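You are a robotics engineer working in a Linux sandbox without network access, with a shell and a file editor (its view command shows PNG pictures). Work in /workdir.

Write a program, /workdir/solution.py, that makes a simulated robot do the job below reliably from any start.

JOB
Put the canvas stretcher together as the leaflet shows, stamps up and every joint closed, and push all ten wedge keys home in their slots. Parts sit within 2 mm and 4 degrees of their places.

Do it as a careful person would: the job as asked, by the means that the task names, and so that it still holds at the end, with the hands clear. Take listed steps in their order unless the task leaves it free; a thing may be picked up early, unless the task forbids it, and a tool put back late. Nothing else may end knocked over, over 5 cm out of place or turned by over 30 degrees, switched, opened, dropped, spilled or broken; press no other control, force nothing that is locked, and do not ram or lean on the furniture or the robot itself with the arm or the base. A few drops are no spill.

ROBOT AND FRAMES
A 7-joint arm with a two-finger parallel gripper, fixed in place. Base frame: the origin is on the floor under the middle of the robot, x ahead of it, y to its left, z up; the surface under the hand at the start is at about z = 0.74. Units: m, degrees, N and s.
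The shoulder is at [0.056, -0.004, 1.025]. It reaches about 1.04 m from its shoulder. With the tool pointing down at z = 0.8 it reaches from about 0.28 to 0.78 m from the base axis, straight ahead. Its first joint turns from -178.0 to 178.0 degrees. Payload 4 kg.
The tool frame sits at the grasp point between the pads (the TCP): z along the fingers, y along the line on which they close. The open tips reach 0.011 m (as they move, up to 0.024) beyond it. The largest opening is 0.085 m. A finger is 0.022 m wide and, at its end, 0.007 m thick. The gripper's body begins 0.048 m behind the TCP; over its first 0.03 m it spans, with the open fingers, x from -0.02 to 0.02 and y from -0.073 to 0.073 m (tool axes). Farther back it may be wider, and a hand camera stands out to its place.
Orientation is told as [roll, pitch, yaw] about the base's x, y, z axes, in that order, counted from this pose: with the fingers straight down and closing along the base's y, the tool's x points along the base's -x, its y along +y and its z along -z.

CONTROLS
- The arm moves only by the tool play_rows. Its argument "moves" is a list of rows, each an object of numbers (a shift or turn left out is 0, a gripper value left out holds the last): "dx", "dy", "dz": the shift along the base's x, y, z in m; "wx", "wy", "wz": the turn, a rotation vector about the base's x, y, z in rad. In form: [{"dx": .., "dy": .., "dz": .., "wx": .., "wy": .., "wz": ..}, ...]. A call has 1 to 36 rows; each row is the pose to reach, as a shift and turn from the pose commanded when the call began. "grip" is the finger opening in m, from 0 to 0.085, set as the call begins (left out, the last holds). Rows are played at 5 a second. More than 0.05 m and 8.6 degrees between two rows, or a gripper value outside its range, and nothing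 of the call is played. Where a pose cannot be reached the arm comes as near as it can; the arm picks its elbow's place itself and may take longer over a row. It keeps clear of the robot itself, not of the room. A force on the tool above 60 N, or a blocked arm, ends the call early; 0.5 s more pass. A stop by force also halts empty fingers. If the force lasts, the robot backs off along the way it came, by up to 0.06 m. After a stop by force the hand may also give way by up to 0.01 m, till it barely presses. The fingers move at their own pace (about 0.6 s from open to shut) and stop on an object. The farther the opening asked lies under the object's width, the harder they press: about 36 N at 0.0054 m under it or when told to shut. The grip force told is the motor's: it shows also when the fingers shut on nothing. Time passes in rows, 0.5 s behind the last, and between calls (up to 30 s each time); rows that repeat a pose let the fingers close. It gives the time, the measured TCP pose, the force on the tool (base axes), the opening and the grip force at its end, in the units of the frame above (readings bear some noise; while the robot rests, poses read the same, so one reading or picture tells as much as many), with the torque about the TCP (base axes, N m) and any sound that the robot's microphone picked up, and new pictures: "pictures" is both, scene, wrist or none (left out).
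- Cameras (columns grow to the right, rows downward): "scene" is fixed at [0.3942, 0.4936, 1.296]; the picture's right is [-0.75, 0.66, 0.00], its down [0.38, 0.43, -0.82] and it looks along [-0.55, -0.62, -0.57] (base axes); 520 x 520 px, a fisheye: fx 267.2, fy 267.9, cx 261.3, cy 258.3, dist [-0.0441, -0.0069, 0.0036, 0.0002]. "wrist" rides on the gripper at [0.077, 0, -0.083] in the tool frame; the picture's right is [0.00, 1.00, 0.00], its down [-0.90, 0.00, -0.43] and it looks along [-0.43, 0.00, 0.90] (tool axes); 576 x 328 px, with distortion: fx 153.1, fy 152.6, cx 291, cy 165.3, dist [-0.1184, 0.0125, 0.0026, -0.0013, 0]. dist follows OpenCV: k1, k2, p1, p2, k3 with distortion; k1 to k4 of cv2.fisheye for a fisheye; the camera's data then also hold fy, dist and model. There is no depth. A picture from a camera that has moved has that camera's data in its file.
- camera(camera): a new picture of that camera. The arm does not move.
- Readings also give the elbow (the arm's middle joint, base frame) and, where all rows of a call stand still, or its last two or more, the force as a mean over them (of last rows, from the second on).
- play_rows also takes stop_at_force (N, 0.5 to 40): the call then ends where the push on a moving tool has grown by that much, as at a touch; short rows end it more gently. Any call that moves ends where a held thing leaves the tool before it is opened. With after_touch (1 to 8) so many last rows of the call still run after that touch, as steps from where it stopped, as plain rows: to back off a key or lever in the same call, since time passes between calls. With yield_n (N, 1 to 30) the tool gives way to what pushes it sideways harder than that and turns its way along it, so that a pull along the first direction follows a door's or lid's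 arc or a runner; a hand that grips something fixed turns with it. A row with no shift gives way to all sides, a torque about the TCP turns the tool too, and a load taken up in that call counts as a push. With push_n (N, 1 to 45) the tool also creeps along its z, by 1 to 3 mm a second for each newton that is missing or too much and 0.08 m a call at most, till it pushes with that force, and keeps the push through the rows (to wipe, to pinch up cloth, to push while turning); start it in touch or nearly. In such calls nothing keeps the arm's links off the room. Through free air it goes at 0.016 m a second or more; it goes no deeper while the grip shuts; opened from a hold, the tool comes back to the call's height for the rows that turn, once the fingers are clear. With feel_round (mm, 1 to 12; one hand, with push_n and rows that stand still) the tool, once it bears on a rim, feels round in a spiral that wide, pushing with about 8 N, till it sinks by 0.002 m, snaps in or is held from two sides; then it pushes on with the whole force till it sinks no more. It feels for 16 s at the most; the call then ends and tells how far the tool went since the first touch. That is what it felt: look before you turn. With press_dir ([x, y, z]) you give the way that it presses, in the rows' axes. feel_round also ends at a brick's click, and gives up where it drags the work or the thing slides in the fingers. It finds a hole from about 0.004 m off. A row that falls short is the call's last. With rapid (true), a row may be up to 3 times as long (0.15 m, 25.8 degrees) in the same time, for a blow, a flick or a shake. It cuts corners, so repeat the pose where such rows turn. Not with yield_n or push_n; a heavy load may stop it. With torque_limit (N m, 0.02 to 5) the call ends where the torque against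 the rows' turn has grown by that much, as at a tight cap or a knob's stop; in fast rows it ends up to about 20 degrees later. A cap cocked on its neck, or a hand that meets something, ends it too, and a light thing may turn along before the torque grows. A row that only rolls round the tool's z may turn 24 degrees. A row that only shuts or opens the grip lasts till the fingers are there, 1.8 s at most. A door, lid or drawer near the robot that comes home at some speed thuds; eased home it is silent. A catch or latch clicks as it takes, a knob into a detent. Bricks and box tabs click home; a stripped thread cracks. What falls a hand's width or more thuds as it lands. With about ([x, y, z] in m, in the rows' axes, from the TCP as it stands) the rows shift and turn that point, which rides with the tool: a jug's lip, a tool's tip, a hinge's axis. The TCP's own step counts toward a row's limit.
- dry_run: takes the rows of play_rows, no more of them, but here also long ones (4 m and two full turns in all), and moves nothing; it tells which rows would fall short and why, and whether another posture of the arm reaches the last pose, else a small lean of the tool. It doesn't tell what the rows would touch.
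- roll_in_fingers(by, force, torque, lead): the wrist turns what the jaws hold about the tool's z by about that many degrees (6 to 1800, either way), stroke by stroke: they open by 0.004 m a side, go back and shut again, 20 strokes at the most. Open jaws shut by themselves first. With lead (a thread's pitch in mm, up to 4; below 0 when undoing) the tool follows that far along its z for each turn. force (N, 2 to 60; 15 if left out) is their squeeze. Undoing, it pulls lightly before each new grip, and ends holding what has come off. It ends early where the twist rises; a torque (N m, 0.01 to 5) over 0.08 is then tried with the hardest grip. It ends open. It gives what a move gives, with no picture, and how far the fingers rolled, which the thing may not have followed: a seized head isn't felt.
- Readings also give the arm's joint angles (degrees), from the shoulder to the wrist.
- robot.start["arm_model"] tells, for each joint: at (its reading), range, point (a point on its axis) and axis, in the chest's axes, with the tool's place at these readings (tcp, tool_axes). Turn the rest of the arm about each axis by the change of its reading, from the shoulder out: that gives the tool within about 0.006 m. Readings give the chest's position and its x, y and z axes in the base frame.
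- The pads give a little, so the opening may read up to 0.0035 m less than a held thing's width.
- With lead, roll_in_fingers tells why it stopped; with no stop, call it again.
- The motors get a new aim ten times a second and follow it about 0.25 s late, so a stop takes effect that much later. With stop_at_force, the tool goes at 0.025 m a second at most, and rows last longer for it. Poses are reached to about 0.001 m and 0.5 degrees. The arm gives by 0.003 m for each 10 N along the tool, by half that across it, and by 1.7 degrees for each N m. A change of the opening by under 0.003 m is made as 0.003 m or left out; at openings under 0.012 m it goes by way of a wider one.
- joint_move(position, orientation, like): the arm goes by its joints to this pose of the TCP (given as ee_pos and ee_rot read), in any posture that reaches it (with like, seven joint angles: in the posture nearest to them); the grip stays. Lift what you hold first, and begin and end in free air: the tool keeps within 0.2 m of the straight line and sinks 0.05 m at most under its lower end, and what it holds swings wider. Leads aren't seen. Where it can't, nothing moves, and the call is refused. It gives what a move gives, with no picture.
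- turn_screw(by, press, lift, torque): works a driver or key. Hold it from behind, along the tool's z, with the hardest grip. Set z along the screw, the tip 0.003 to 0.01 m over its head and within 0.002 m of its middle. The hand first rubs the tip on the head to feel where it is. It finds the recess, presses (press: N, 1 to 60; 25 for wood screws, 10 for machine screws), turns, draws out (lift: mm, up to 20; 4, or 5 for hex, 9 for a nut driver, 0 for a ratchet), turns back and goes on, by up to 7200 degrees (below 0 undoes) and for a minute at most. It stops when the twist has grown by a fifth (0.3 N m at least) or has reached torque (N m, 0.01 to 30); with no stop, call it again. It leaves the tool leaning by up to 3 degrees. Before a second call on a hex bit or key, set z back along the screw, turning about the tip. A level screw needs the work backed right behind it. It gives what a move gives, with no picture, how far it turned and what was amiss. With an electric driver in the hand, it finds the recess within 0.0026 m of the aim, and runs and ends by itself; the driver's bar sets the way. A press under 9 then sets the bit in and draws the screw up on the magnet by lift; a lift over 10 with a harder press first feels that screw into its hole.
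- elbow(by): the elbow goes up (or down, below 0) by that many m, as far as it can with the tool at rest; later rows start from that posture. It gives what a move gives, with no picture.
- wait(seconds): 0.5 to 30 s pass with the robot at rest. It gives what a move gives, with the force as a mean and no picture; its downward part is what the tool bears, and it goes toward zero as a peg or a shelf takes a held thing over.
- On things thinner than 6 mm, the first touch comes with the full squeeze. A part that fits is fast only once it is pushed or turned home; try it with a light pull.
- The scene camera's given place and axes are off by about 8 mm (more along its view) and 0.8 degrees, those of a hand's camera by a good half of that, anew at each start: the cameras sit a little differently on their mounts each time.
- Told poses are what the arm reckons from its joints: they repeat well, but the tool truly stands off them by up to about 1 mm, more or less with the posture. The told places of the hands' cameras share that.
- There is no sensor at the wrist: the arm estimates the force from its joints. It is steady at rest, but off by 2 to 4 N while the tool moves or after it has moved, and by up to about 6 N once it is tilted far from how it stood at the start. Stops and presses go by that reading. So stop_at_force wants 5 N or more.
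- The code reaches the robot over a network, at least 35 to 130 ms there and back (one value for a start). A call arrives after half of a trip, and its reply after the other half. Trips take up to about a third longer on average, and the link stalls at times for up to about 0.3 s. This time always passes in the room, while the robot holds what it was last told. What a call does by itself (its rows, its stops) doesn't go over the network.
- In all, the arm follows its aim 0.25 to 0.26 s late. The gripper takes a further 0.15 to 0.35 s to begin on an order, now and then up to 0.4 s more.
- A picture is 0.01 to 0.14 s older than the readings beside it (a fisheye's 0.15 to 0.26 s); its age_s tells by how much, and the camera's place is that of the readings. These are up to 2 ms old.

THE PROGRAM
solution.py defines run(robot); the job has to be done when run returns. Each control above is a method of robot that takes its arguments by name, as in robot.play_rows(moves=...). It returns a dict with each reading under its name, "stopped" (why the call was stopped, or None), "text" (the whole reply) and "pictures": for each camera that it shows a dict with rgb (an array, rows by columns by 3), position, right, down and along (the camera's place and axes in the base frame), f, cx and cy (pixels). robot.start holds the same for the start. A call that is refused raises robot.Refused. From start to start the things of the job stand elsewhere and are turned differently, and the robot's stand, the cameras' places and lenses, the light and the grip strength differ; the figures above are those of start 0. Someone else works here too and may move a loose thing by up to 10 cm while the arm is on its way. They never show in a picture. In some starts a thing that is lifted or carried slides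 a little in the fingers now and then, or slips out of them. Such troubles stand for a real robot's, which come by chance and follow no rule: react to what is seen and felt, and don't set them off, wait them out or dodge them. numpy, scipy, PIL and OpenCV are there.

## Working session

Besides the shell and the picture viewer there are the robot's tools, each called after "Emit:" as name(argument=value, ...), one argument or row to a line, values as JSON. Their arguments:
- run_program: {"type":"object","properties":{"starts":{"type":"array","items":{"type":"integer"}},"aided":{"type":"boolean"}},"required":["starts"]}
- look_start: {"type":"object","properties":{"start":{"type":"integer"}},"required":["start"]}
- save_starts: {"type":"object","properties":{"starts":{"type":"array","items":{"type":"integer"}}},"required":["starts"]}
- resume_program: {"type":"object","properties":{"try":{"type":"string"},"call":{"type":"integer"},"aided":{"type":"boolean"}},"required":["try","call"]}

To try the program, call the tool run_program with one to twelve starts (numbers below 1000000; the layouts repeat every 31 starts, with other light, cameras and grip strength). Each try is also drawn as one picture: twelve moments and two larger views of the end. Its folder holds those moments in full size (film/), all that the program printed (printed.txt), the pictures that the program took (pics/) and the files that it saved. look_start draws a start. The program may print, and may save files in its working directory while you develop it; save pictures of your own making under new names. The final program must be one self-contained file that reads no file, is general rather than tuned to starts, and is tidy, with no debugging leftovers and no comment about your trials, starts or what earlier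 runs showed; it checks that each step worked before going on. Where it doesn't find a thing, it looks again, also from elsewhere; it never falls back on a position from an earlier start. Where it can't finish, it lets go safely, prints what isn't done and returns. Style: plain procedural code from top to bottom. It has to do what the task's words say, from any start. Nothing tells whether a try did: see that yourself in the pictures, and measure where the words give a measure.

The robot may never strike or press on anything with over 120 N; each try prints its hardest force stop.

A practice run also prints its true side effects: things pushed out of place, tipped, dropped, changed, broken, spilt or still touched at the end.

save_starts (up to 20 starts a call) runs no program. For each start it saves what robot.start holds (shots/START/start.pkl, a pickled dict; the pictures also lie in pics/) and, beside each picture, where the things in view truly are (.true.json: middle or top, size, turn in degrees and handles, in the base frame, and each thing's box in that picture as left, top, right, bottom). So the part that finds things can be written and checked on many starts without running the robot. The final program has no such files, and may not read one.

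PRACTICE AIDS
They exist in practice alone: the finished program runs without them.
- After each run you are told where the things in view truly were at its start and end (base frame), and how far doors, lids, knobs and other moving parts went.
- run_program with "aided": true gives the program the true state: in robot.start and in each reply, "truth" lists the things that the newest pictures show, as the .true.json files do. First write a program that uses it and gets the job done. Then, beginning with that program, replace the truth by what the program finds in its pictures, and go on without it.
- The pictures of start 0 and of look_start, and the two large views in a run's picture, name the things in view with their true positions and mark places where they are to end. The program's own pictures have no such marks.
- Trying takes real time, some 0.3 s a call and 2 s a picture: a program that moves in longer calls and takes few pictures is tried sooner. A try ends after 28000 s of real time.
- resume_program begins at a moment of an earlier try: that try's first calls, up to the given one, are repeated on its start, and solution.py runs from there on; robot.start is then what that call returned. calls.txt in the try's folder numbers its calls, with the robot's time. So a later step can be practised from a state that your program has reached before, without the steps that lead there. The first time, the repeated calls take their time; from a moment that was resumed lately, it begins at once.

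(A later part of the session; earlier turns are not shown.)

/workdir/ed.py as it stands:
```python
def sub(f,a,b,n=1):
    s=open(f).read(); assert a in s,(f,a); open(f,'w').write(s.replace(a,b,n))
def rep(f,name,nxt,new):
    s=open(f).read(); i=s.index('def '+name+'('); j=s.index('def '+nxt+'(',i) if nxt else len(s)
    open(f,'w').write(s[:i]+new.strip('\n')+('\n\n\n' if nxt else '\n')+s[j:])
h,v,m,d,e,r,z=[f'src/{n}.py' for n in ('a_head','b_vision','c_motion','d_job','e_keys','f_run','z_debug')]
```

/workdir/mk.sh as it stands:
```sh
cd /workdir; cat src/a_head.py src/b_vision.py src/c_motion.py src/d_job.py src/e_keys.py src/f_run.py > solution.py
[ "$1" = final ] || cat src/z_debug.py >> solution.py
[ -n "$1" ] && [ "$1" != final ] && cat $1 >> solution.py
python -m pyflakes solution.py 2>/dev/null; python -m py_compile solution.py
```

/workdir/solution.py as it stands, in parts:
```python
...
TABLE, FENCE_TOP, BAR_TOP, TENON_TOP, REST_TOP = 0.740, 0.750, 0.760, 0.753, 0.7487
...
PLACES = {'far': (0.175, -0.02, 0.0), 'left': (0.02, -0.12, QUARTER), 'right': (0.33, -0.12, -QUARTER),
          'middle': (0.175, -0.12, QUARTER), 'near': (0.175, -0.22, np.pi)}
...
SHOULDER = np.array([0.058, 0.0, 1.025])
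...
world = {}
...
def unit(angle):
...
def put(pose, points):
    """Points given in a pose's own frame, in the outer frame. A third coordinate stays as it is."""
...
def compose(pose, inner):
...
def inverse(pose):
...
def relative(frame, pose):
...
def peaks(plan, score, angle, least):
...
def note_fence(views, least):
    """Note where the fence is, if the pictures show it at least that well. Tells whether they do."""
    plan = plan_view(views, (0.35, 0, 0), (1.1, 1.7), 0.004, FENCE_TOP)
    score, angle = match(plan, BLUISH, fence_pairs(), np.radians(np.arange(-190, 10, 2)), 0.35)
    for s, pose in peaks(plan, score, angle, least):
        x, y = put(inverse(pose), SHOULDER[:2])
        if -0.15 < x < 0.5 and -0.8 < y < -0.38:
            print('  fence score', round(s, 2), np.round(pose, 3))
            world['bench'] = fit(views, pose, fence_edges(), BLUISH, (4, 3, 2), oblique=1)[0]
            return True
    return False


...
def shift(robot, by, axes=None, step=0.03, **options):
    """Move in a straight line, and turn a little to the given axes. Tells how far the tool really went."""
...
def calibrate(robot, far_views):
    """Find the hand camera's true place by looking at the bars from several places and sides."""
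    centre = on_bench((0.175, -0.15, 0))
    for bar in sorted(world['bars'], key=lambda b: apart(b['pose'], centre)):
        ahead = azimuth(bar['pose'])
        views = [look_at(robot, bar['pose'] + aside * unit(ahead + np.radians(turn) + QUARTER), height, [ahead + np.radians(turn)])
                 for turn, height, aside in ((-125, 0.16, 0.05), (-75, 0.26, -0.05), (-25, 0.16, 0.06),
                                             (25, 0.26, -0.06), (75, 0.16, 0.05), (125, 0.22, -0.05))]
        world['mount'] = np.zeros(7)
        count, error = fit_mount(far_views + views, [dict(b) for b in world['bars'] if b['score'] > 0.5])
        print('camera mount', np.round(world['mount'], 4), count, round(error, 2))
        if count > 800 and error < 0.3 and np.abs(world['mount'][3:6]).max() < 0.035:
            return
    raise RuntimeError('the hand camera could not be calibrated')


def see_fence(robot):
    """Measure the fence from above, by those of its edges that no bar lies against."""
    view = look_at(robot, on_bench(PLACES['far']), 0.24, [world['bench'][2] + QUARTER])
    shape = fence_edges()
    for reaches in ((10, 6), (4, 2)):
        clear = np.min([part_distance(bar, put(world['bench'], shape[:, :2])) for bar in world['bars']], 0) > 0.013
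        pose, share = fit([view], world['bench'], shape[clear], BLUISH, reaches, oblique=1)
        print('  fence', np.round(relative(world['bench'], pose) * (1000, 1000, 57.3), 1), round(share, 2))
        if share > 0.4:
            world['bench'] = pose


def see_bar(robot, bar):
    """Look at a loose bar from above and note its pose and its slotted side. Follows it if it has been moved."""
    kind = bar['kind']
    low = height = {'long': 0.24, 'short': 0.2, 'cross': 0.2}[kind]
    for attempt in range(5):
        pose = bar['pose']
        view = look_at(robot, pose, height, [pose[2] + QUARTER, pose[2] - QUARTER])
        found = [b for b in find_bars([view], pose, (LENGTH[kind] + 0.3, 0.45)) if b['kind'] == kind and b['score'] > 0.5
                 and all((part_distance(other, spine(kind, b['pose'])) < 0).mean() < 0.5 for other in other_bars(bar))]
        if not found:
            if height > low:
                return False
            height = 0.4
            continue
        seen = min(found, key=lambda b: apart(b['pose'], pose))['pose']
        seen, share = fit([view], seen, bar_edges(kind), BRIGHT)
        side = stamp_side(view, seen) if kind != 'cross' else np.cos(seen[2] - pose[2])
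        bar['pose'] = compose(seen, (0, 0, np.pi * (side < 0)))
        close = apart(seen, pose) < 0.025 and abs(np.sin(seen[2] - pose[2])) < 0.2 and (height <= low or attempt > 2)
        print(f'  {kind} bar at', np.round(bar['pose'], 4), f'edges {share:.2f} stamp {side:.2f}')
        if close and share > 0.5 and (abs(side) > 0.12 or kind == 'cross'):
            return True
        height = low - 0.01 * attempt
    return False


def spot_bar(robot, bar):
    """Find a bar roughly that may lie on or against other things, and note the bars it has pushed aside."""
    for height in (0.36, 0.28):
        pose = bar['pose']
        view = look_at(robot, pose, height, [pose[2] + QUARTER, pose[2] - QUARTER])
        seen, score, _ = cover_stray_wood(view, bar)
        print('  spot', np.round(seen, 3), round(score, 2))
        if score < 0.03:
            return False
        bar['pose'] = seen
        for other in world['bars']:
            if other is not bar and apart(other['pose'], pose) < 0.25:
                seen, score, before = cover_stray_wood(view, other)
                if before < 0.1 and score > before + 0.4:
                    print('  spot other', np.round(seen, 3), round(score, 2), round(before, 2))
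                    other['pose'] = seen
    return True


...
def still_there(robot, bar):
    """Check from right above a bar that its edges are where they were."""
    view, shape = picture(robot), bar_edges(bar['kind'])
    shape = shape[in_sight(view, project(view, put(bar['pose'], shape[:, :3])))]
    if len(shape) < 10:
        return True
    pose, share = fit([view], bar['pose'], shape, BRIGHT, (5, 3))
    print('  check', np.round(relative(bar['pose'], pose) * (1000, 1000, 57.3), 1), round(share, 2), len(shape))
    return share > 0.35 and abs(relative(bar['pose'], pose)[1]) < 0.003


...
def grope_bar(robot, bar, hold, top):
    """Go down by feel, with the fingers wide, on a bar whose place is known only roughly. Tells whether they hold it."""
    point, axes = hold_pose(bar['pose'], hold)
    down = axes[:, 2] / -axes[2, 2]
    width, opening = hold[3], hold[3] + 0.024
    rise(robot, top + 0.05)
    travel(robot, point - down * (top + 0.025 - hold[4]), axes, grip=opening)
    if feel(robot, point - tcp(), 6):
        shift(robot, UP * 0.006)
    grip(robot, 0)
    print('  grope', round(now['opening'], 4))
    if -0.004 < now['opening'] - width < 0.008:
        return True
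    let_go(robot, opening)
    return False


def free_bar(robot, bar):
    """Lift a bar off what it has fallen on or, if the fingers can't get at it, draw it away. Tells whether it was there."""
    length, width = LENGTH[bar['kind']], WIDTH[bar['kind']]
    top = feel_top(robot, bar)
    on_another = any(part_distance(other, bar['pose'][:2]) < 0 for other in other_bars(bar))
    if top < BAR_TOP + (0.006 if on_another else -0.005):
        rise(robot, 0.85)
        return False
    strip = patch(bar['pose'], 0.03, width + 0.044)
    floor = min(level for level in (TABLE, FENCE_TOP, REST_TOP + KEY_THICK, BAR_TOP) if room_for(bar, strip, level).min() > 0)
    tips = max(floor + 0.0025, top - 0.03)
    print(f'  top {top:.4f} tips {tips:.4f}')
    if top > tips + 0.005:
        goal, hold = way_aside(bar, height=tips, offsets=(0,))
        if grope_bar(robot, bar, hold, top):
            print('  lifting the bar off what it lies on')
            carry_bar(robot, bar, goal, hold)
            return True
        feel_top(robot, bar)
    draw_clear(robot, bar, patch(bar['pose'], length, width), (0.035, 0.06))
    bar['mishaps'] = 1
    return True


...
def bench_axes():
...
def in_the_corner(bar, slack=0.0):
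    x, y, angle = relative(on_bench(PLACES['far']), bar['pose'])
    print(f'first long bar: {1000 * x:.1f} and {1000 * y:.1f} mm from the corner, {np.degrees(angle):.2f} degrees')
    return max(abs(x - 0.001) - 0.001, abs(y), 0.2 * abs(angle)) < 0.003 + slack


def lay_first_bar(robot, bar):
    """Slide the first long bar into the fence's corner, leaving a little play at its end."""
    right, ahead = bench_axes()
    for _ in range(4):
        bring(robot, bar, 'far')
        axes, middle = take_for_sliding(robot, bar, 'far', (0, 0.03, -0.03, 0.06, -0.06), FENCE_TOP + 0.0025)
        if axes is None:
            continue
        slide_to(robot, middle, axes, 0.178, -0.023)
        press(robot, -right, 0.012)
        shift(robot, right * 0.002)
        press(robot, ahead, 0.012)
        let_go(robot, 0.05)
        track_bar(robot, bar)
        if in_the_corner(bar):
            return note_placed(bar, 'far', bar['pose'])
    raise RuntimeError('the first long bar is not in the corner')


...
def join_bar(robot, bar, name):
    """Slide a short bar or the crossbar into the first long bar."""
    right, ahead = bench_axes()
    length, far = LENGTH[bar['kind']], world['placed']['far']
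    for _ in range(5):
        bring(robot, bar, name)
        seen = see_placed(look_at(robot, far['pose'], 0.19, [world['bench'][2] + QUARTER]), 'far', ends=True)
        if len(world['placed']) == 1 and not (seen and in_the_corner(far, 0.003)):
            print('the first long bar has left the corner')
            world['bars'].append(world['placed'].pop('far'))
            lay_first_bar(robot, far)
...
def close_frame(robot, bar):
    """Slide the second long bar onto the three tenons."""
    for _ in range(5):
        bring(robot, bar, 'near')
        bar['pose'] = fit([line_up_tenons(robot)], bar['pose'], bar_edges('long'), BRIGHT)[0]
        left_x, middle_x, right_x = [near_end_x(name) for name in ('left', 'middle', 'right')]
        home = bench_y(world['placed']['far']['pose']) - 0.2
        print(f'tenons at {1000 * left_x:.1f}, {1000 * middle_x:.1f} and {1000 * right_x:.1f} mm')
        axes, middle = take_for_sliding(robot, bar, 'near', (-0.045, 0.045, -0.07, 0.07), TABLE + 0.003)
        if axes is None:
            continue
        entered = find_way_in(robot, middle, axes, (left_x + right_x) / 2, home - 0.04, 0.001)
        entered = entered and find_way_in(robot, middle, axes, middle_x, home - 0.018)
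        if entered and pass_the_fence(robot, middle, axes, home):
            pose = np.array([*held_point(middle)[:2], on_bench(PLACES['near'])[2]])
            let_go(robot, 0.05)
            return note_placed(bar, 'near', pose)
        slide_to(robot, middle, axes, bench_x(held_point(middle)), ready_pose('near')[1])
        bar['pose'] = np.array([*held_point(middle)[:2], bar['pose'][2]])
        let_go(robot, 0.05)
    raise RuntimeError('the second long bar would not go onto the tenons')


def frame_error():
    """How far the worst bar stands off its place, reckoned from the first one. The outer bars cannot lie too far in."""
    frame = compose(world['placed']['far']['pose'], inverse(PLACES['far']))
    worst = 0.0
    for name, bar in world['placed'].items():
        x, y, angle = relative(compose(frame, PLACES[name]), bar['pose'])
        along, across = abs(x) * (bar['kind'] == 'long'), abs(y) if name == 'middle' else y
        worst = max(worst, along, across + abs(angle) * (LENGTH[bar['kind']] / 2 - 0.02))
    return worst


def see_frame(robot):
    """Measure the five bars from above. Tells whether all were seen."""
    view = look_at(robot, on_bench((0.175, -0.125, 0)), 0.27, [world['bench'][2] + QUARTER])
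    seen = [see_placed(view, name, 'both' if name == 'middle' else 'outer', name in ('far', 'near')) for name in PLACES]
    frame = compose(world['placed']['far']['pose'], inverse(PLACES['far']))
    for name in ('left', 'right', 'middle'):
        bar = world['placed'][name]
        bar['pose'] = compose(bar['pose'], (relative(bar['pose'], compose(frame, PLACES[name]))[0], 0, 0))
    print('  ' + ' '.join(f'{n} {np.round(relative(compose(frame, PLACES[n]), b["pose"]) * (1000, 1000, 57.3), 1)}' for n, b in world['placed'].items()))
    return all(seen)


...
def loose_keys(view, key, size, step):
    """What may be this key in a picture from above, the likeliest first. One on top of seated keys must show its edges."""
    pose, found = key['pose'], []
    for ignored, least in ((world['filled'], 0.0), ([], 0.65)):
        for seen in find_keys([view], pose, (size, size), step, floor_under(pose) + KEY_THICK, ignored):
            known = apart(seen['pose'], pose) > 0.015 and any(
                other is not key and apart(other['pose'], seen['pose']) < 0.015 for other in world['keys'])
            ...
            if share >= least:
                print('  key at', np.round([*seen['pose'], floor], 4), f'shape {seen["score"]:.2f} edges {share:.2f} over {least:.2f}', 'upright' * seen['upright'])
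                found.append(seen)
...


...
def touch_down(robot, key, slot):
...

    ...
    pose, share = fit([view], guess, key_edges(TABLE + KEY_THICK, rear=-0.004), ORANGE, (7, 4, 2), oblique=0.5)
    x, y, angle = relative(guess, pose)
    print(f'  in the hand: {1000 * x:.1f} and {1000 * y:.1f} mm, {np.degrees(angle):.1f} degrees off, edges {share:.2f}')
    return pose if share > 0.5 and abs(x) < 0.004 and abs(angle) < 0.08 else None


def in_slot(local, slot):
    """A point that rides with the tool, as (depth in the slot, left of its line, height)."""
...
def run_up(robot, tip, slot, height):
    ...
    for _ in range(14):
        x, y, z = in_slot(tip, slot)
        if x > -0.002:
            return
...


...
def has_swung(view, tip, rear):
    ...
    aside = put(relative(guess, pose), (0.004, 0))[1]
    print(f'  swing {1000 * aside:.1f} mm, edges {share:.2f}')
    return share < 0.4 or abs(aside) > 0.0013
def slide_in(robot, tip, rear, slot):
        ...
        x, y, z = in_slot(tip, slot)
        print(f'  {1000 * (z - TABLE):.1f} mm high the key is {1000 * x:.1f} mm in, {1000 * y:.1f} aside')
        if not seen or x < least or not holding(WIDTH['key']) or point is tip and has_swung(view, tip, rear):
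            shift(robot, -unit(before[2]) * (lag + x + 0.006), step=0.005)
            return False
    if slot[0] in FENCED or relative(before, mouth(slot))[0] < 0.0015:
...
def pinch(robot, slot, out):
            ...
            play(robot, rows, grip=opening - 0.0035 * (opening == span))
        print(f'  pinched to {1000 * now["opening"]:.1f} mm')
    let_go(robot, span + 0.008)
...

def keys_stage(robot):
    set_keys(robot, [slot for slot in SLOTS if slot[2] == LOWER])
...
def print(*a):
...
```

```bash
cd /workdir && python - <<'E'
import re
from ed import *
def drop(f,*starts):
    L=open(f).read().split('\n'); 
    for s in starts:
        k=[i for i,l in enumerate(L) if l.strip().startswith('print('+s)]
        assert len(k)==1,(f,s,k); del L[k[0]]
    open(f,'w').write('\n'.join(L))
drop(v,"'  fence score'")
drop(d,"'camera mount'","'  fence'","f'  {kind} bar at'","'  spot',","'  spot other'","'  check'","'  grope'","f'  top {","f'first long bar:","f'tenons at","'  ' + ' '.join")
drop(e,"'  key at'","f'  in the hand","f'  swing","f'  {1000 * (z - TABLE)","f'  pinched","'  hold'")
drop(r,"'bench'")
sub(e,"        x, y, z = in_slot(tip, slot)\n        if not seen or x < least","        x = in_slot(tip, slot)[0]\n        if not seen or x < least")
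sub(e,"    x, y, angle = relative(guess, pose)\n","    x, _, angle = relative(guess, pose)\n")
sub(e,"            shift(robot, -unit(before[2]) * (lag + x + 0.006), step=0.005)\n","            print('  the key does not go in')\n            shift(robot, -unit(before[2]) * (lag + x + 0.006), step=0.005)\n")
sub(d,"""        if in_the_corner(bar):
            return note_placed""","""        if in_the_corner(bar):
            print('first long bar: in the corner')
            return note_placed""")
sub(d,"""    frame = compose(world['placed']['far']['pose'], inverse(PLACES['far']))
    for name in ('left', 'right', 'middle'):""","""    frame = compose(world['placed']['far']['pose'], inverse(PLACES['far']))
    for name in ('left', 'right', 'middle'):""")
sub(r,"def keys_stage(robot):","def wedge_frame(robot):\n    \"\"\"First the six keys of the long bars, then the four of the short bars, which lie above them.\"\"\"")
sub(r,"    keys_stage(robot)","    wedge_frame(robot)")
E
bash mk.sh final; python -m pyflakes solution.py; wc -l solution.py; awk 'length>140' solution.py | wc -l; python - <<'E'
import ast,re
s=open('/workdir/solution.py').read(); t=ast.parse(s)
names=[n.name for n in t.body if isinstance(n,ast.FunctionDef)]+[x.id for n in t.body if isinstance(n,ast.Assign) for tg in n.targets for x in ast.walk(tg) if isinstance(x,ast.Name)]
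print('unused globals',[n for n in names if len(re.findall(r'\b'+n+r'\b',s))<2])
for f in t.body:
    if isinstance(f,ast.FunctionDef):
        st={x.id for x in ast.walk(f) if isinstance(x,ast.Name) and isinstance(x.ctx,ast.Store)}|{a.arg for a in f.args.args}
        ld={x.id for x in ast.walk(f) if isinstance(x,ast.Name) and isinstance(x.ctx,ast.Load)}
        u=st-ld-{'_'}
        if u: print(f.name,u)
E
grep -n "open(\|pickle\|truth\|time\.\|#" solution.py | cut -c1-120
```

```text
1976 solution.py
0
unused globals []
note_fence {'s'}
join_bar {'right'}
47:# ---------------------------------------------------------------- plane geometry
157:# ---------------------------------------------------------------- pictures
211:# ---------------------------------------------------------------- finding things by their shape
438:# ---------------------------------------------------------------- measuring things by their edges
561:# ---------------------------------------------------------------- the arm
807:# ---------------------------------------------------------------- where things are
930:# ---------------------------------------------------------------- carrying bars
1207:# ---------------------------------------------------------------- joining bars
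1473:# ---------------------------------------------------------------- picking keys up
1665:# ---------------------------------------------------------------- pushing keys home
1924:# ---------------------------------------------------------------- the job
python3.13: No module named pyflakes
```

```bash
cd /workdir && python - <<'E'
from ed import *
sub(v,"    for s, pose in peaks(plan, score, angle, least):\n        x, y = put(inverse(pose), SHOULDER[:2])","    for _, pose in peaks(plan, score, angle, least):\n        x, y = put(inverse(pose), SHOULDER[:2])")
sub(d,'''into the first long bar."""
    right, ahead = bench_axes()''','''into the first long bar."""
    ahead = bench_axes()[1]''')
E
bash mk.sh final; cp solution.py final_v1.py; cat runs/030_start44/printed.txt | head -5; ls runs/030_start44
```

```text
## [66] done: the frame is closed and all ten keys are home

calls.txt
film
film.png
log.txt
pics
printed.txt
solution.py
w_0000_close_frame.pkl
w_0046_tighten.pkl
w_end.pkl
```

Emit:
run_program(
  starts=[16,17,18,19,20,21],
)

```text
start 16: the program ran to its end; ended at 1093 s after 778 calls; force stops 0; side effects: none; picture: runs/031_start16/film.png
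truly, at the start (base frame, m): short stretcher bar middle [0.423, -0.187, 0.75], turned 119.0 degrees; short stretcher bar middle [0.011, -0.701, 0.75], turned -57.0 degrees; crossbar middle [0.542, -0.108, 0.75], turned -70.0 degrees; long stretcher bar middle [0.14, -0.322, 0.75], turned -135.0 degrees; wedge key middle [0.57, 0.066, 0.751], turned 129.0 degrees; wedge key middle [0.043, -0.553, 0.751], turned -21.0 degrees; wedge key middle [0.603, 0.025, 0.751], turned 129.0 degrees; wedge key middle [0.092, -0.571, 0.751], turned -21.0 degrees; wedge key middle [0.636, -0.015, 0.751], turned 129.0 degrees; wedge key middle [0.14, -0.59, 0.751], turned -21.0 degrees; wedge key middle [0.669, -0.055, 0.751], turned 129.0 degrees; wedge key middle [0.189, -0.609, 0.751], turned -21.0 degrees; wedge key middle [0.701, -0.095, 0.751], turned 129.0 degrees; wedge key middle [0.237, -0.628, 0.751], turned -21.0 degrees; long stretcher bar middle [0.267, -0.509, 0.75], turned -54.0 degrees; key rest middle [0.139, -0.593, 0.744], turned -111.0 degrees
truly, at the end (base frame, m): short stretcher bar middle [0.499, -0.237, 0.75], turned -45.0 degrees; short stretcher bar middle [0.28, -0.457, 0.75], turned 135.0 degrees; crossbar middle [0.389, -0.347, 0.75], turned -45.0 degrees; long stretcher bar middle [0.319, -0.275, 0.75], turned 45.0 degrees; wedge key middle [0.368, -0.476, 0.746], turned -136.0 degrees; wedge key middle [0.413, -0.431, 0.746], turned -134.0 degrees; wedge key middle [0.26, -0.368, 0.746], turned 45.0 degrees; wedge key middle [0.366, -0.262, 0.746], turned 45.0 degrees; wedge key middle [0.411, -0.217, 0.746], turned 45.0 degrees; wedge key middle [0.446, -0.217, 0.753], turned -44.0 degrees; wedge key middle [0.333, -0.476, 0.753], turned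 135.0 degrees; wedge key middle [0.259, -0.403, 0.753], turned 135.0 degrees; long stretcher bar middle [0.46, -0.417, 0.75], turned -135.0 degrees; key rest middle [0.139, -0.593, 0.744], turned -111.0 degrees; leaflet middle [0.659, -0.541, 0.873], turned -139.0 degrees
first long bar: in the corner
left bar: -0.8 mm short of its place
laying a long bar aside
right bar: -0.5 mm short of its place
middle bar: -0.6 mm short of its place
second long bar: 0.1 mm short of its place
frame: the worst bar is 0.4 mm from its place
key 1
  key -0.3 mm short of home, -0.1 mm aside, -0.8 degrees
key 2
  key -0.3 mm short of home, -0.0 mm aside, 2.5 degrees
key 3
  key -0.2 mm short of home, -0.3 mm aside, 0.2 degrees
key 4
  key 3.8 mm short of home, -0.0 mm aside, -0.4 degrees
  key -0.4 mm short of home, 0.3 mm aside, 0.0 degrees
key 5
  key 0.1 mm short of home, 0.5 mm aside, 0.2 degrees
key 6
  key -0.0 mm short of home, -0.0 mm aside, 0.7 degrees
frame: the worst bar is 0.5 mm from its place
  key 0.1 mm short of home, 0.5 mm aside, 0.6 degrees
  key 0.0 mm short of home, -0.1 mm aside, 1.1 degrees
  key 0.1 mm short of home, -0.1 mm aside, -0.3 degrees
  key 0.1 mm short of home, 0.4 mm aside, 0.4 degrees
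  key 0.3 mm short of home, 0.5 mm aside, -0.3 degrees
  key -0.3 mm short of home, -0.2 mm aside, 0.6 degrees
key 7
  key -0.2 mm short of home, 0.0 mm aside, -0.5 degrees
key 8
  key -0.4 mm short of home, -0.0 mm aside, -0.5 degrees
key 9
  the key has slipped out
  stopped: stopped in row 2: the held thing left the tool; the commanded pose is now the measured one
  key 2.1 mm short of home, 0.2 mm aside, -0.5 degrees
  key -0.6 mm short of home, -0.2 mm aside, -1.0 degrees
key 10
  key 1.4 mm short of home, 0.2 mm aside, 0.2 degrees
  key -0.5 mm short of home, -0.1 mm aside, 0.6 degrees
  key 0.2 mm short of home, 0.5 mm aside, -0.2 degrees
  key -0.0 mm short of home, -0.1 mm aside, 0.5 degrees
  key -0.1 mm short of home, -0.1 mm aside, -0.1 degrees
  key -0.1 mm short of home, 0.4 mm aside, -0.1 degrees
  key 0.3 mm short of home, 0.5 mm aside, -0.1 degrees
  key -0.6 mm short of home, -0.1 mm aside, 1.1 degrees
  key -0.0 mm short of home, 0.4 mm aside, 0.6 degrees
  key -0.2 mm short of home, -0.0 mm aside, 0.5 degrees
  key -0.2 mm short of home, 0.3 mm aside, 0.5 degrees
  key -0.1 mm short of home, -0.1 mm aside, 0.6 degrees
done: the frame is closed and all ten keys are home

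start 17: the program ran to its end; ended at 1081 s after 750 calls; force stops 0; side effects: none; picture: runs/031_start17/film.png
truly, at the start (base frame, m): short stretcher bar middle [0.371, -0.089, 0.75], turned 73.0 degrees; short stretcher bar middle [0.131, -0.536, 0.75], turned -52.0 degrees; crossbar middle [0.347, -0.372, 0.75], turned -155.0 degrees; long stretcher bar middle [0.182, -0.443, 0.75], turned 142.0 degrees; wedge key middle [-0.055, -0.651, 0.751], turned -20.0 degrees; wedge key middle [-0.006, -0.669, 0.751], turned -20.0 degrees; wedge key middle [0.043, -0.687, 0.751], turned -20.0 degrees; wedge key middle [0.091, -0.704, 0.751], turned -20.0 degrees; wedge key middle [0.14, -0.722, 0.751], turned -20.0 degrees; long stretcher bar middle [0.492, -0.417, 0.75], turned 45.0 degrees; leaflet middle [0.633, -0.512, 0.873], turned -133.0 degrees
truly, at the end (base frame, m): short stretcher bar middle [0.464, -0.201, 0.75], turned -45.0 degrees; short stretcher bar middle [0.244, -0.421, 0.75], turned 135.0 degrees; crossbar middle [0.354, -0.311, 0.75], turned 135.0 degrees; long stretcher bar middle [0.425, -0.382, 0.75], turned -135.0 degrees; wedge key middle [0.483, -0.289, 0.746], turned -135.0 degrees; wedge key middle [0.332, -0.441, 0.746], turned -134.0 degrees; wedge key middle [0.378, -0.395, 0.746], turned -135.0 degrees; wedge key middle [0.33, -0.227, 0.746], turned 45.0 degrees; wedge key middle [0.224, -0.334, 0.746], turned 45.0 degrees; wedge key middle [0.375, -0.182, 0.746], turned 45.0 degrees; wedge key middle [0.483, -0.255, 0.753], turned -46.0 degrees; wedge key middle [0.41, -0.181, 0.753], turned -46.0 degrees; wedge key middle [0.224, -0.368, 0.753], turned 135.0 degrees; wedge key middle [0.297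, -0.441, 0.753], turned 135.0 degrees; long stretcher bar middle [0.283, -0.241, 0.75], turned 45.0 degrees; leaflet middle [0.633, -0.512, 0.873], turned -133.0 degrees
laying a cross bar aside
first long bar: in the corner
right bar: -0.1 mm short of its place
left bar: -0.8 mm short of its place
middle bar: -0.4 mm short of its place
second long bar: -0.2 mm short of its place
frame: the worst bar is 0.7 mm from its place
key 1
  key -0.1 mm short of home, 0.5 mm aside, -0.5 degrees
key 2
  key -0.1 mm short of home, 0.4 mm aside, 0.2 degrees
key 3
  key -0.1 mm short of home, -0.1 mm aside, 1.9 degrees
key 4
  key -0.3 mm short of home, 0.6 mm aside, -0.8 degrees
key 5
  key 5.7 mm short of home, -0.5 mm aside, 0.4 degrees
  key -0.4 mm short of home, -0.0 mm aside, -0.2 degrees
key 6
  key 8.3 mm short of home, -0.7 mm aside, -0.5 degrees
  key -0.4 mm short of home, -0.1 mm aside, -0.0 degrees
  key 0.3 mm short of home, 0.6 mm aside, 0.4 degrees
  key -0.1 mm short of home, 0.5 mm aside, 0.5 degrees
  key -0.2 mm short of home, -0.1 mm aside, 1.8 degrees
  key 0.5 mm short of home, 0.5 mm aside, -0.6 degrees
  key -0.0 mm short of home, -0.1 mm aside, 0.0 degrees
  key -0.3 mm short of home, -0.2 mm aside, -0.6 degrees
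key 7
  key -0.1 mm short of home, 0.8 mm aside, -0.9 degrees
key 8
  key -0.1 mm short of home, 0.0 mm aside, -1.2 degrees
key 9
  key -0.1 mm short of home, 0.3 mm aside, -0.3 degrees
key 10
  key 2.3 mm short of home, 0.5 mm aside, -2.4 degrees
  key -0.4 mm short of home, -0.1 mm aside, 0.6 degrees
  key -0.1 mm short of home, 0.3 mm aside, -0.4 degrees
  key -0.1 mm short of home, 0.3 mm aside, 0.5 degrees
  key -0.3 mm short of home, -0.2 mm aside, 1.0 degrees
  key 0.3 mm short of home, 0.4 mm aside, -1.9 degrees
  key -0.1 mm short of home, -0.2 mm aside, -0.7 degrees
  key -0.4 mm short of home, 0.2 mm aside, 0.6 degrees
  key -0.3 mm short of home, 0.6 mm aside, -1.4 degrees
  key 0.1 mm short of home, -0.0 mm aside, -1.8 degrees
  key -0.4 mm short of home, 0.4 mm aside, -0.1 degrees
  key -0.4 mm short of home, -0.1 mm aside, 0.5 degrees
done: the frame is closed and all ten keys are home

start 18: the program ran to its end; ended at 1059 s after 763 calls; force stops 0; side effects: none; picture: runs/031_start18/film.png
truly, at the start (base frame, m): short stretcher bar middle [0.399, -0.24, 0.75], turned 39.0 degrees; short stretcher bar middle [0.151, -0.518, 0.75], turned -43.0 degrees; crossbar middle [0.585, 0.017, 0.75], turned -62.0 degrees; long stretcher bar middle [0.199, -0.429, 0.75], turned 142.0 degrees; wedge key middle [0.658, 0.077, 0.751], turned 134.0 degrees; wedge key middle [-0.001, -0.552, 0.751], turned -31.0 degrees; wedge key middle [0.693, 0.039, 0.751], turned 134.0 degrees; wedge key middle [0.044, -0.579, 0.751], turned -31.0 degrees; wedge key middle [0.088, -0.606, 0.751], turned -31.0 degrees; wedge key middle [0.133, -0.633, 0.751], turned -31.0 degrees; wedge key middle [0.177, -0.659, 0.751], turned -31.0 degrees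; long stretcher bar middle [0.46, -0.346, 0.75], turned -135.0 degrees; key rest middle [0.087, -0.608, 0.744], turned -121.0 degrees
truly, at the end (base frame, m): short stretcher bar middle [0.499, -0.166, 0.75], turned -45.0 degrees; short stretcher bar middle [0.279, -0.386, 0.75], turned 135.0 degrees; crossbar middle [0.389, -0.276, 0.75], turned -45.0 degrees; long stretcher bar middle [0.319, -0.205, 0.75], turned 45.0 degrees; wedge key middle [0.368, -0.405, 0.746], turned -136.0 degrees; wedge key middle [0.519, -0.254, 0.746], turned -135.0 degrees; wedge key middle [0.411, -0.146, 0.746], turned 45.0 degrees; wedge key middle [0.413, -0.36, 0.746], turned -135.0 degrees; wedge key middle [0.519, -0.219, 0.753], turned -45.0 degrees; wedge key middle [0.261, -0.298, 0.746], turned 46.0 degrees; wedge key middle [0.333, -0.406, 0.753], turned 136.0 degrees; wedge key middle [0.366, -0.191, 0.746], turned 45.0 degrees; wedge key middle [0.259, -0.333, 0.753], turned 135.0 degrees; wedge key middle [0.446, -0.146, 0.753], turned -46.0 degrees; long stretcher bar middle [0.46, -0.346, 0.75], turned -135.0 degrees; leaflet middle [0.558, -0.494, 0.873], turned -135.0 degrees
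laying a long bar aside
first long bar: in the corner
right bar: 0.2 mm short of its place
left bar: -0.6 mm short of its place
middle bar: -1.6 mm short of its place
second long bar: -0.4 mm short of its place
frame: the worst bar is 0.5 mm from its place
key 1
  key 0.0 mm short of home, 0.1 mm aside, 0.8 degrees
key 2
  key -0.3 mm short of home, -0.3 mm aside, -0.6 degrees
key 3
  key -0.1 mm short of home, 0.3 mm aside, -0.4 degrees
key 4
  key 2.5 mm short of home, -0.4 mm aside, 1.8 degrees
  key -0.3 mm short of home, 0.0 mm aside, -0.3 degrees
key 5
  key -0.6 mm short of home, 0.2 mm aside, 0.2 degrees
key 6
  key -0.4 mm short of home, 0.4 mm aside, -0.7 degrees
frame: the worst bar is 0.7 mm from its place
  key 0.4 mm short of home, 0.8 mm aside, 0.5 degrees
  key -0.3 mm short of home, -0.0 mm aside, 0.3 degrees
  key 0.0 mm short of home, 0.1 mm aside, -1.5 degrees
  key 0.6 mm short of home, 0.0 mm aside, 0.9 degrees
  key -0.1 mm short of home, 0.2 mm aside, 1.2 degrees
  key -0.1 mm short of home, -0.1 mm aside, -1.7 degrees
key 7
  key -0.1 mm short of home, 0.6 mm aside, 0.1 degrees
key 8
  key -0.5 mm short of home, 0.2 mm aside, 0.4 degrees
key 9
  key -0.4 mm short of home, 0.2 mm aside, 1.8 degrees
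key 10
  key -0.4 mm short of home, 0.2 mm aside, 0.1 degrees
  key 0.5 mm short of home, 0.7 mm aside, 0.6 degrees
  key -0.2 mm short of home, -0.0 mm aside, -0.4 degrees
  key -0.0 mm short of home, 0.3 mm aside, -1.7 degrees
  key 0.3 mm short of home, 0.1 mm aside, 1.2 degrees
  key 0.1 mm short of home, 0.1 mm aside, 0.1 degrees
  key 0.2 mm short of home, 0.1 mm aside, -0.9 degrees
  key -0.2 mm short of home, 0.4 mm aside, -2.0 degrees
  key -0.6 mm short of home, 0.2 mm aside, 0.0 degrees
  key -0.3 mm short of home, 0.1 mm aside, 1.4 degrees
  key 0.1 mm short of home, -0.3 mm aside, -1.2 degrees
done: the frame is closed and all ten keys are home

start 19: the program ran to its end; ended at 1176 s after 816 calls; force stops 0; side effects: none; picture: runs/031_start19/film.png
truly, at the start (base frame, m): short stretcher bar middle [0.356, -0.347, 0.75], turned 127.0 degrees; short stretcher bar middle [0.273, -0.448, 0.75], turned -57.0 degrees; crossbar middle [0.524, 0.002, 0.75], turned 49.0 degrees; long stretcher bar middle [0.195, -0.59, 0.75], turned 116.0 degrees; wedge key middle [0.557, -0.059, 0.751], turned 158.0 degrees; wedge key middle [0.605, -0.078, 0.751], turned 158.0 degrees; wedge key middle [0.066, -0.718, 0.751], turned -26.0 degrees; wedge key middle [0.653, -0.097, 0.751], turned 158.0 degrees; wedge key middle [0.113, -0.741, 0.751], turned -26.0 degrees; wedge key middle [0.702, -0.116, 0.751], turned 158.0 degrees; wedge key middle [0.16, -0.764, 0.751], turned -26.0 degrees; wedge key middle [0.75, -0.135, 0.751], turned 158.0 degrees; wedge key middle [0.206, -0.787, 0.751], turned -26.0 degrees; long stretcher bar middle [0.547, -0.233, 0.75], turned 129.0 degrees; key rest middle [0.654, -0.095, 0.744], turned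 -112.0 degrees
truly, at the end (base frame, m): short stretcher bar middle [0.28, -0.527, 0.75], turned 135.0 degrees; short stretcher bar middle [0.499, -0.308, 0.75], turned -45.0 degrees; crossbar middle [0.39, -0.417, 0.75], turned -45.0 degrees; long stretcher bar middle [0.319, -0.347, 0.75], turned 45.0 degrees; wedge key middle [0.519, -0.395, 0.746], turned -135.0 degrees; wedge key middle [0.367, -0.333, 0.746], turned 44.0 degrees; wedge key middle [0.413, -0.501, 0.746], turned -134.0 degrees; wedge key middle [0.368, -0.547, 0.746], turned -135.0 degrees; wedge key middle [0.519, -0.361, 0.753], turned -46.0 degrees; wedge key middle [0.261, -0.44, 0.746], turned 45.0 degrees; wedge key middle [0.334, -0.546, 0.753], turned 137.0 degrees; wedge key middle [0.26, -0.473, 0.753], turned 135.0 degrees; long stretcher bar middle [0.46, -0.488, 0.75], turned -135.0 degrees; leaflet middle [0.643, -0.589, 0.873], turned -139.0 degrees; key rest middle [0.11, -0.743, 0.744], turned -116.0 degrees
laying a short bar aside
laying a short bar aside
first long bar: in the corner
left bar: -0.8 mm short of its place
laying a long bar aside
right bar: -0.5 mm short of its place
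middle bar: -0.4 mm short of its place
second long bar: -0.4 mm short of its place
frame: the worst bar is 0.6 mm from its place
key 1
  key -0.2 mm short of home, 0.5 mm aside, 0.7 degrees
key 2
  key -0.1 mm short of home, 0.3 mm aside, 1.7 degrees
key 3
  key -0.1 mm short of home, -0.1 mm aside, 0.4 degrees
key 4
  key -0.0 mm short of home, 0.6 mm aside, -0.9 degrees
key 5
  key -0.4 mm short of home, 0.2 mm aside, -0.4 degrees
key 6
  key 9.3 mm short of home, 0.9 mm aside, -1.0 degrees
  key -0.5 mm short of home, 0.0 mm aside, -1.1 degrees
frame: the worst bar is 0.6 mm from its place
  key -0.1 mm short of home, 0.3 mm aside, 0.1 degrees
  key -0.2 mm short of home, 0.0 mm aside, 0.6 degrees
  key 0.1 mm short of home, -0.1 mm aside, -0.1 degrees
  key 0.8 mm short of home, 0.6 mm aside, -0.1 degrees
  key 0.6 mm short of home, 0.4 mm aside, -0.8 degrees
  key -0.3 mm short of home, 0.3 mm aside, -0.2 degrees
key 7
  key 0.0 mm short of home, 0.1 mm aside, 0.7 degrees
key 8
  key -0.2 mm short of home, 0.2 mm aside, -1.1 degrees
key 9
  the key is not between the fingers
  key 0.6 mm short of home, -0.2 mm aside, -0.4 degrees
key 10
  key 3.2 mm short of home, 0.5 mm aside, -1.2 degrees
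  key 0.1 mm short of home, -0.4 mm aside, 0.4 degrees
frame: the worst bar is 0.6 mm from its place
  key 0.2 mm short of home, 0.3 mm aside, 0.5 degrees
  key 0.1 mm short of home, 0.1 mm aside, 0.6 degrees
  key -0.5 mm short of home, 0.0 mm aside, 0.7 degrees
  key 0.5 mm short of home, 0.6 mm aside, 0.1 degrees
  key 0.6 mm short of home, 0.0 mm aside, -1.8 degrees
  key -0.1 mm short of home, 0.3 mm aside, -0.3 degrees
  key -0.2 mm short of home, 0.0 mm aside, 0.4 degrees
  key -0.1 mm short of home, 0.0 mm aside, -1.7 degrees
  key 0.8 mm short of home, -0.1 mm aside, 1.5 degrees
  key -0.1 mm short of home, -0.6 mm aside, 0.4 degrees
done: the frame is closed and all ten keys are home

start 20: the program ran to its end; ended at 1154 s after 806 calls; force stops 0; side effects: none; picture: runs/031_start20/film.png
truly, at the start (base frame, m): short stretcher bar middle [0.669, -0.312, 0.75], turned -66.0 degrees; short stretcher bar middle [0.176, -0.693, 0.75], turned -42.0 degrees; crossbar middle [0.351, -0.254, 0.75], turned -177.0 degrees; long stretcher bar middle [0.196, -0.585, 0.75], turned 135.0 degrees; wedge key middle [0.593, -0.074, 0.751], turned 147.0 degrees; wedge key middle [0.019, -0.65, 0.751], turned -52.0 degrees; wedge key middle [0.637, -0.103, 0.751], turned 147.0 degrees; wedge key middle [0.052, -0.691, 0.751], turned -52.0 degrees; wedge key middle [0.68, -0.132, 0.751], turned 147.0 degrees; wedge key middle [0.084, -0.732, 0.751], turned -52.0 degrees; wedge key middle [0.723, -0.16, 0.751], turned 147.0 degrees; wedge key middle [0.116, -0.773, 0.751], turned -52.0 degrees; wedge key middle [0.767, -0.189, 0.751], turned 147.0 degrees; wedge key middle [0.149, -0.813, 0.751], turned -52.0 degrees; long stretcher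 bar middle [0.376, -0.474, 0.75], turned -152.0 degrees
truly, at the end (base frame, m): short stretcher bar middle [0.499, -0.307, 0.75], turned -45.0 degrees; short stretcher bar middle [0.28, -0.527, 0.75], turned 135.0 degrees; crossbar middle [0.39, -0.417, 0.75], turned 135.0 degrees; long stretcher bar middle [0.319, -0.347, 0.75], turned 45.0 degrees; wedge key middle [0.519, -0.395, 0.746], turned -135.0 degrees; wedge key middle [0.261, -0.439, 0.746], turned 46.0 degrees; wedge key middle [0.413, -0.501, 0.746], turned -135.0 degrees; wedge key middle [0.368, -0.546, 0.746], turned -135.0 degrees; wedge key middle [0.367, -0.333, 0.746], turned 45.0 degrees; wedge key middle [0.334, -0.546, 0.753], turned 135.0 degrees; wedge key middle [0.519, -0.361, 0.753], turned -46.0 degrees; wedge key middle [0.26, -0.473, 0.753], turned 135.0 degrees; long stretcher bar middle [0.46, -0.488, 0.75], turned -135.0 degrees; leaflet middle [0.579, -0.651, 0.873], turned -126.0 degrees; key rest middle [0.082, -0.733, 0.744], turned -142.0 degrees
first long bar: in the corner
right bar: -0.2 mm short of its place
laying a cross bar aside
left bar: -0.2 mm short of its place
middle bar: -0.6 mm short of its place
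second long bar: -0.4 mm short of its place
frame: the worst bar is 0.6 mm from its place
key 1
  key -0.2 mm short of home, 0.6 mm aside, -0.3 degrees
key 2
  key -0.2 mm short of home, 0.1 mm aside, -0.5 degrees
key 3
  key -0.3 mm short of home, 0.1 mm aside, 0.3 degrees
key 4
  key 2.9 mm short of home, -0.3 mm aside, 0.7 degrees
  key -0.5 mm short of home, 0.4 mm aside, -0.0 degrees
key 5
  key -0.1 mm short of home, 0.0 mm aside, -0.7 degrees
key 6
  key 0.9 mm short of home, -0.1 mm aside, 0.2 degrees
frame: the worst bar is 0.5 mm from its place
  key -0.1 mm short of home, 0.6 mm aside, -0.1 degrees
  key -0.5 mm short of home, -0.0 mm aside, 0.5 degrees
  key -0.3 mm short of home, 0.3 mm aside, 0.2 degrees
  key 0.0 mm short of home, 0.1 mm aside, 0.9 degrees
  key 0.1 mm short of home, 0.1 mm aside, -0.5 degrees
  key 1.3 mm short of home, -0.2 mm aside, -0.6 degrees
  key -0.5 mm short of home, -0.1 mm aside, 0.6 degrees
  key 0.2 mm short of home, 0.8 mm aside, -0.3 degrees
  key -0.4 mm short of home, -0.3 mm aside, -1.2 degrees
  key -0.3 mm short of home, 0.1 mm aside, -0.0 degrees
  key 0.2 mm short of home, 0.3 mm aside, 1.4 degrees
  key -0.0 mm short of home, 0.1 mm aside, -0.2 degrees
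  key -0.6 mm short of home, -0.1 mm aside, 0.6 degrees
key 7
  key -0.0 mm short of home, 0.4 mm aside, 0.1 degrees
key 8
  key -0.4 mm short of home, 0.0 mm aside, -1.8 degrees
key 9
  key -0.4 mm short of home, -0.1 mm aside, -1.3 degrees
key 10
  key 3.1 mm short of home, 0.8 mm aside, -2.2 degrees
  key -0.2 mm short of home, 0.3 mm aside, 0.8 degrees
frame: the worst bar is 0.6 mm from its place
  key 0.2 mm short of home, 0.7 mm aside, 0.8 degrees
  key -0.3 mm short of home, -0.0 mm aside, -0.2 degrees
  key -0.4 mm short of home, 0.1 mm aside, -0.6 degrees
  key 0.4 mm short of home, 0.1 mm aside, 0.8 degrees
  key -0.0 mm short of home, 0.0 mm aside, -0.0 degrees
  key -0.5 mm short of home, -0.5 mm aside, -1.0 degrees
  key -0.0 mm short of home, 0.6 mm aside, 0.7 degrees
  key -0.2 mm short of home, 0.3 mm aside, -0.9 degrees
  key 0.9 mm short of home, 0.0 mm aside, 1.1 degrees
  key 0.1 mm short of home, -0.0 mm aside, 0.3 degrees
done: the frame is closed and all ten keys are home

start 21: the program ran to its end; ended at 1380 s after 921 calls; force stops 0; side effects: none; picture: runs/031_start21/film.png
truly, at the start (base frame, m): short stretcher bar middle [0.74, -0.24, 0.75], turned 136.0 degrees; short stretcher bar middle [0.169, -0.505, 0.75], turned -56.0 degrees; crossbar middle [0.67, -0.082, 0.75], turned -48.0 degrees; long stretcher bar middle [0.362, -0.333, 0.75], turned -163.0 degrees; wedge key middle [0.752, 0.082, 0.751], turned 108.0 degrees; wedge key middle [0.057, -0.514, 0.751], turned -45.0 degrees; wedge key middle [0.768, 0.033, 0.751], turned 108.0 degrees; wedge key middle [0.094, -0.551, 0.751], turned -45.0 degrees; wedge key middle [0.783, -0.017, 0.751], turned 108.0 degrees; wedge key middle [0.131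, -0.588, 0.751], turned -45.0 degrees; wedge key middle [0.799, -0.066, 0.751], turned 108.0 degrees; wedge key middle [0.168, -0.624, 0.751], turned -45.0 degrees; wedge key middle [0.815, -0.116, 0.751], turned 108.0 degrees; wedge key middle [0.204, -0.661, 0.751], turned -45.0 degrees; long stretcher bar middle [0.53, -0.417, 0.75], turned -135.0 degrees; key rest middle [0.786, -0.016, 0.744], turned -162.0 degrees
truly, at the end (base frame, m): short stretcher bar middle [0.546, -0.26, 0.75], turned -45.0 degrees; short stretcher bar middle [0.327, -0.479, 0.75], turned 135.0 degrees; crossbar middle [0.436, -0.369, 0.75], turned -45.0 degrees; long stretcher bar middle [0.364, -0.297, 0.75], turned 45.0 degrees; wedge key middle [0.457, -0.239, 0.746], turned 46.0 degrees; wedge key middle [0.492, -0.241, 0.753], turned -44.0 degrees; wedge key middle [0.459, -0.454, 0.746], turned -134.0 degrees; wedge key middle [0.565, -0.315, 0.753], turned -45.0 degrees; wedge key middle [0.414, -0.499, 0.746], turned -136.0 degrees; wedge key middle [0.38, -0.499, 0.753], turned 135.0 degrees; wedge key middle [0.306, -0.39, 0.746], turned 46.0 degrees; wedge key middle [0.393, -0.386, 0.742], turned -135.0 degrees; wedge key middle [0.413, -0.284, 0.746], turned 46.0 degrees; long stretcher bar middle [0.507, -0.44, 0.75], turned -135.0 degrees; leaflet middle [0.588, -0.62, 0.873], turned -143.0 degrees; key rest middle [0.129, -0.589, 0.744], turned -135.0 degrees
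first long bar: in the corner
laying a long bar aside
left bar: -1.2 mm short of its place
right bar: 0.6 mm short of its place
middle bar: -1.0 mm short of its place
second long bar: -0.5 mm short of its place
frame: the worst bar is 0.5 mm from its place
key 1
  key -0.1 mm short of home, 0.4 mm aside, 0.5 degrees
key 2
  key 0.1 mm short of home, -0.4 mm aside, 1.5 degrees
key 3
  key -0.0 mm short of home, -0.0 mm aside, -1.4 degrees
key 4
  key 0.8 mm short of home, 0.2 mm aside, 0.7 degrees
key 5
  key -0.2 mm short of home, -0.2 mm aside, 1.1 degrees
key 6
  key 8.3 mm short of home, 0.2 mm aside, 0.7 degrees
  key -0.2 mm short of home, -0.1 mm aside, -0.1 degrees
  key -0.1 mm short of home, 0.2 mm aside, -0.7 degrees
  key -0.3 mm short of home, -0.6 mm aside, 0.8 degrees
  key 0.0 mm short of home, -0.1 mm aside, -2.0 degrees
  key 1.2 mm short of home, 0.2 mm aside, 1.0 degrees
  key -0.4 mm short of home, 0.3 mm aside, -0.3 degrees
  key 0.1 mm short of home, -0.1 mm aside, 1.1 degrees
  key -0.4 mm short of home, -0.1 mm aside, -1.6 degrees
  key -0.1 mm short of home, 0.4 mm aside, 0.0 degrees
  key -0.3 mm short of home, -0.6 mm aside, 0.8 degrees
  key 0.1 mm short of home, 0.1 mm aside, -0.3 degrees
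  key -0.2 mm short of home, 0.5 mm aside, 0.0 degrees
  key 0.0 mm short of home, -0.3 mm aside, 0.5 degrees
  key -0.2 mm short of home, 0.1 mm aside, -0.5 degrees
key 7
  key 0.2 mm short of home, 0.3 mm aside, 1.1 degrees
key 8
  the key is not between the fingers
  key -0.1 mm short of home, -0.2 mm aside, -0.5 degrees
key 9
  the key is not between the fingers
  the key is not between the fingers
  key -0.1 mm short of home, 0.4 mm aside, 0.3 degrees
key 10
  the key is not between the fingers
  tipping the key over
  the key is not between the fingers
  the key is not between the fingers
  drawing the key into the open
  drawing the key into the open
  drawing the key into the open
not done: a key would not go into the right bar; 5 of 5 bars are joined and 9 of 10 keys are in
```

```bash
cd /workdir && ls runs/031_start21 && wc -l runs/031_start21/calls.txt && sed -n '640,700p' runs/031_start21/calls.txt | cut -c1-170
```

```text
calls.txt
film
film.png
pics
printed.txt
solution.py
921 runs/031_start21/calls.txt
640 913.2 s play_rows
641 914.2 s play_rows
642 918.5 s play_rows
643 920.8 s play_rows
644 921.6 s play_rows
645 923.3 s play_rows
646 924.3 s play_rows
647 925.2 s play_rows
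648 929.4 s play_rows
649 929.4 s camera
650 931.4 s play_rows
651 932.2 s play_rows
652 935.0 s play_rows
653 935.7 s play_rows
654 937.5 s play_rows
655 939.4 s play_rows
656 940.4 s play_rows
657 941.6 s play_rows
658 941.6 s camera
659 943.1 s play_rows
660 943.9 s play_rows
661 947.3 s play_rows
662 948.8 s play_rows
663 950.5 s play_rows
664 951.9 s play_rows
665 958.8 s play_rows
666 964.3 s play_rows
667 966.5 s play_rows
668 968.1 s play_rows
669 969.9 s play_rows
670 970.0 s camera
671 971.4 s play_rows
672 973.2 s play_rows
673 975.4 s play_rows
674 976.1 s play_rows
675 977.9 s play_rows
676 978.9 s play_rows
677 979.7 s play_rows
678 980.6 s play_rows
679 980.7 s camera
680 982.5 s play_rows
681 983.3 s play_rows
682 985.2 s play_rows
683 986.0 s play_rows
684 987.8 s play_rows
685 988.9 s play_rows
686 990.5 s play_rows
687 992.7 s play_rows
688 994.3 s play_rows
689 995.9 s play_rows
690 995.9 s camera
691 996.8 s play_rows
692 998.2 s play_rows
693 998.9 s play_rows
694 999.7 s play_rows
695 1000.4 s play_rows
696 1001.2 s play_rows
697 1002.0 s play_rows
698 1002.7 s play_rows
699 1002.8 s camera
700 1004.2 s play_rows
```

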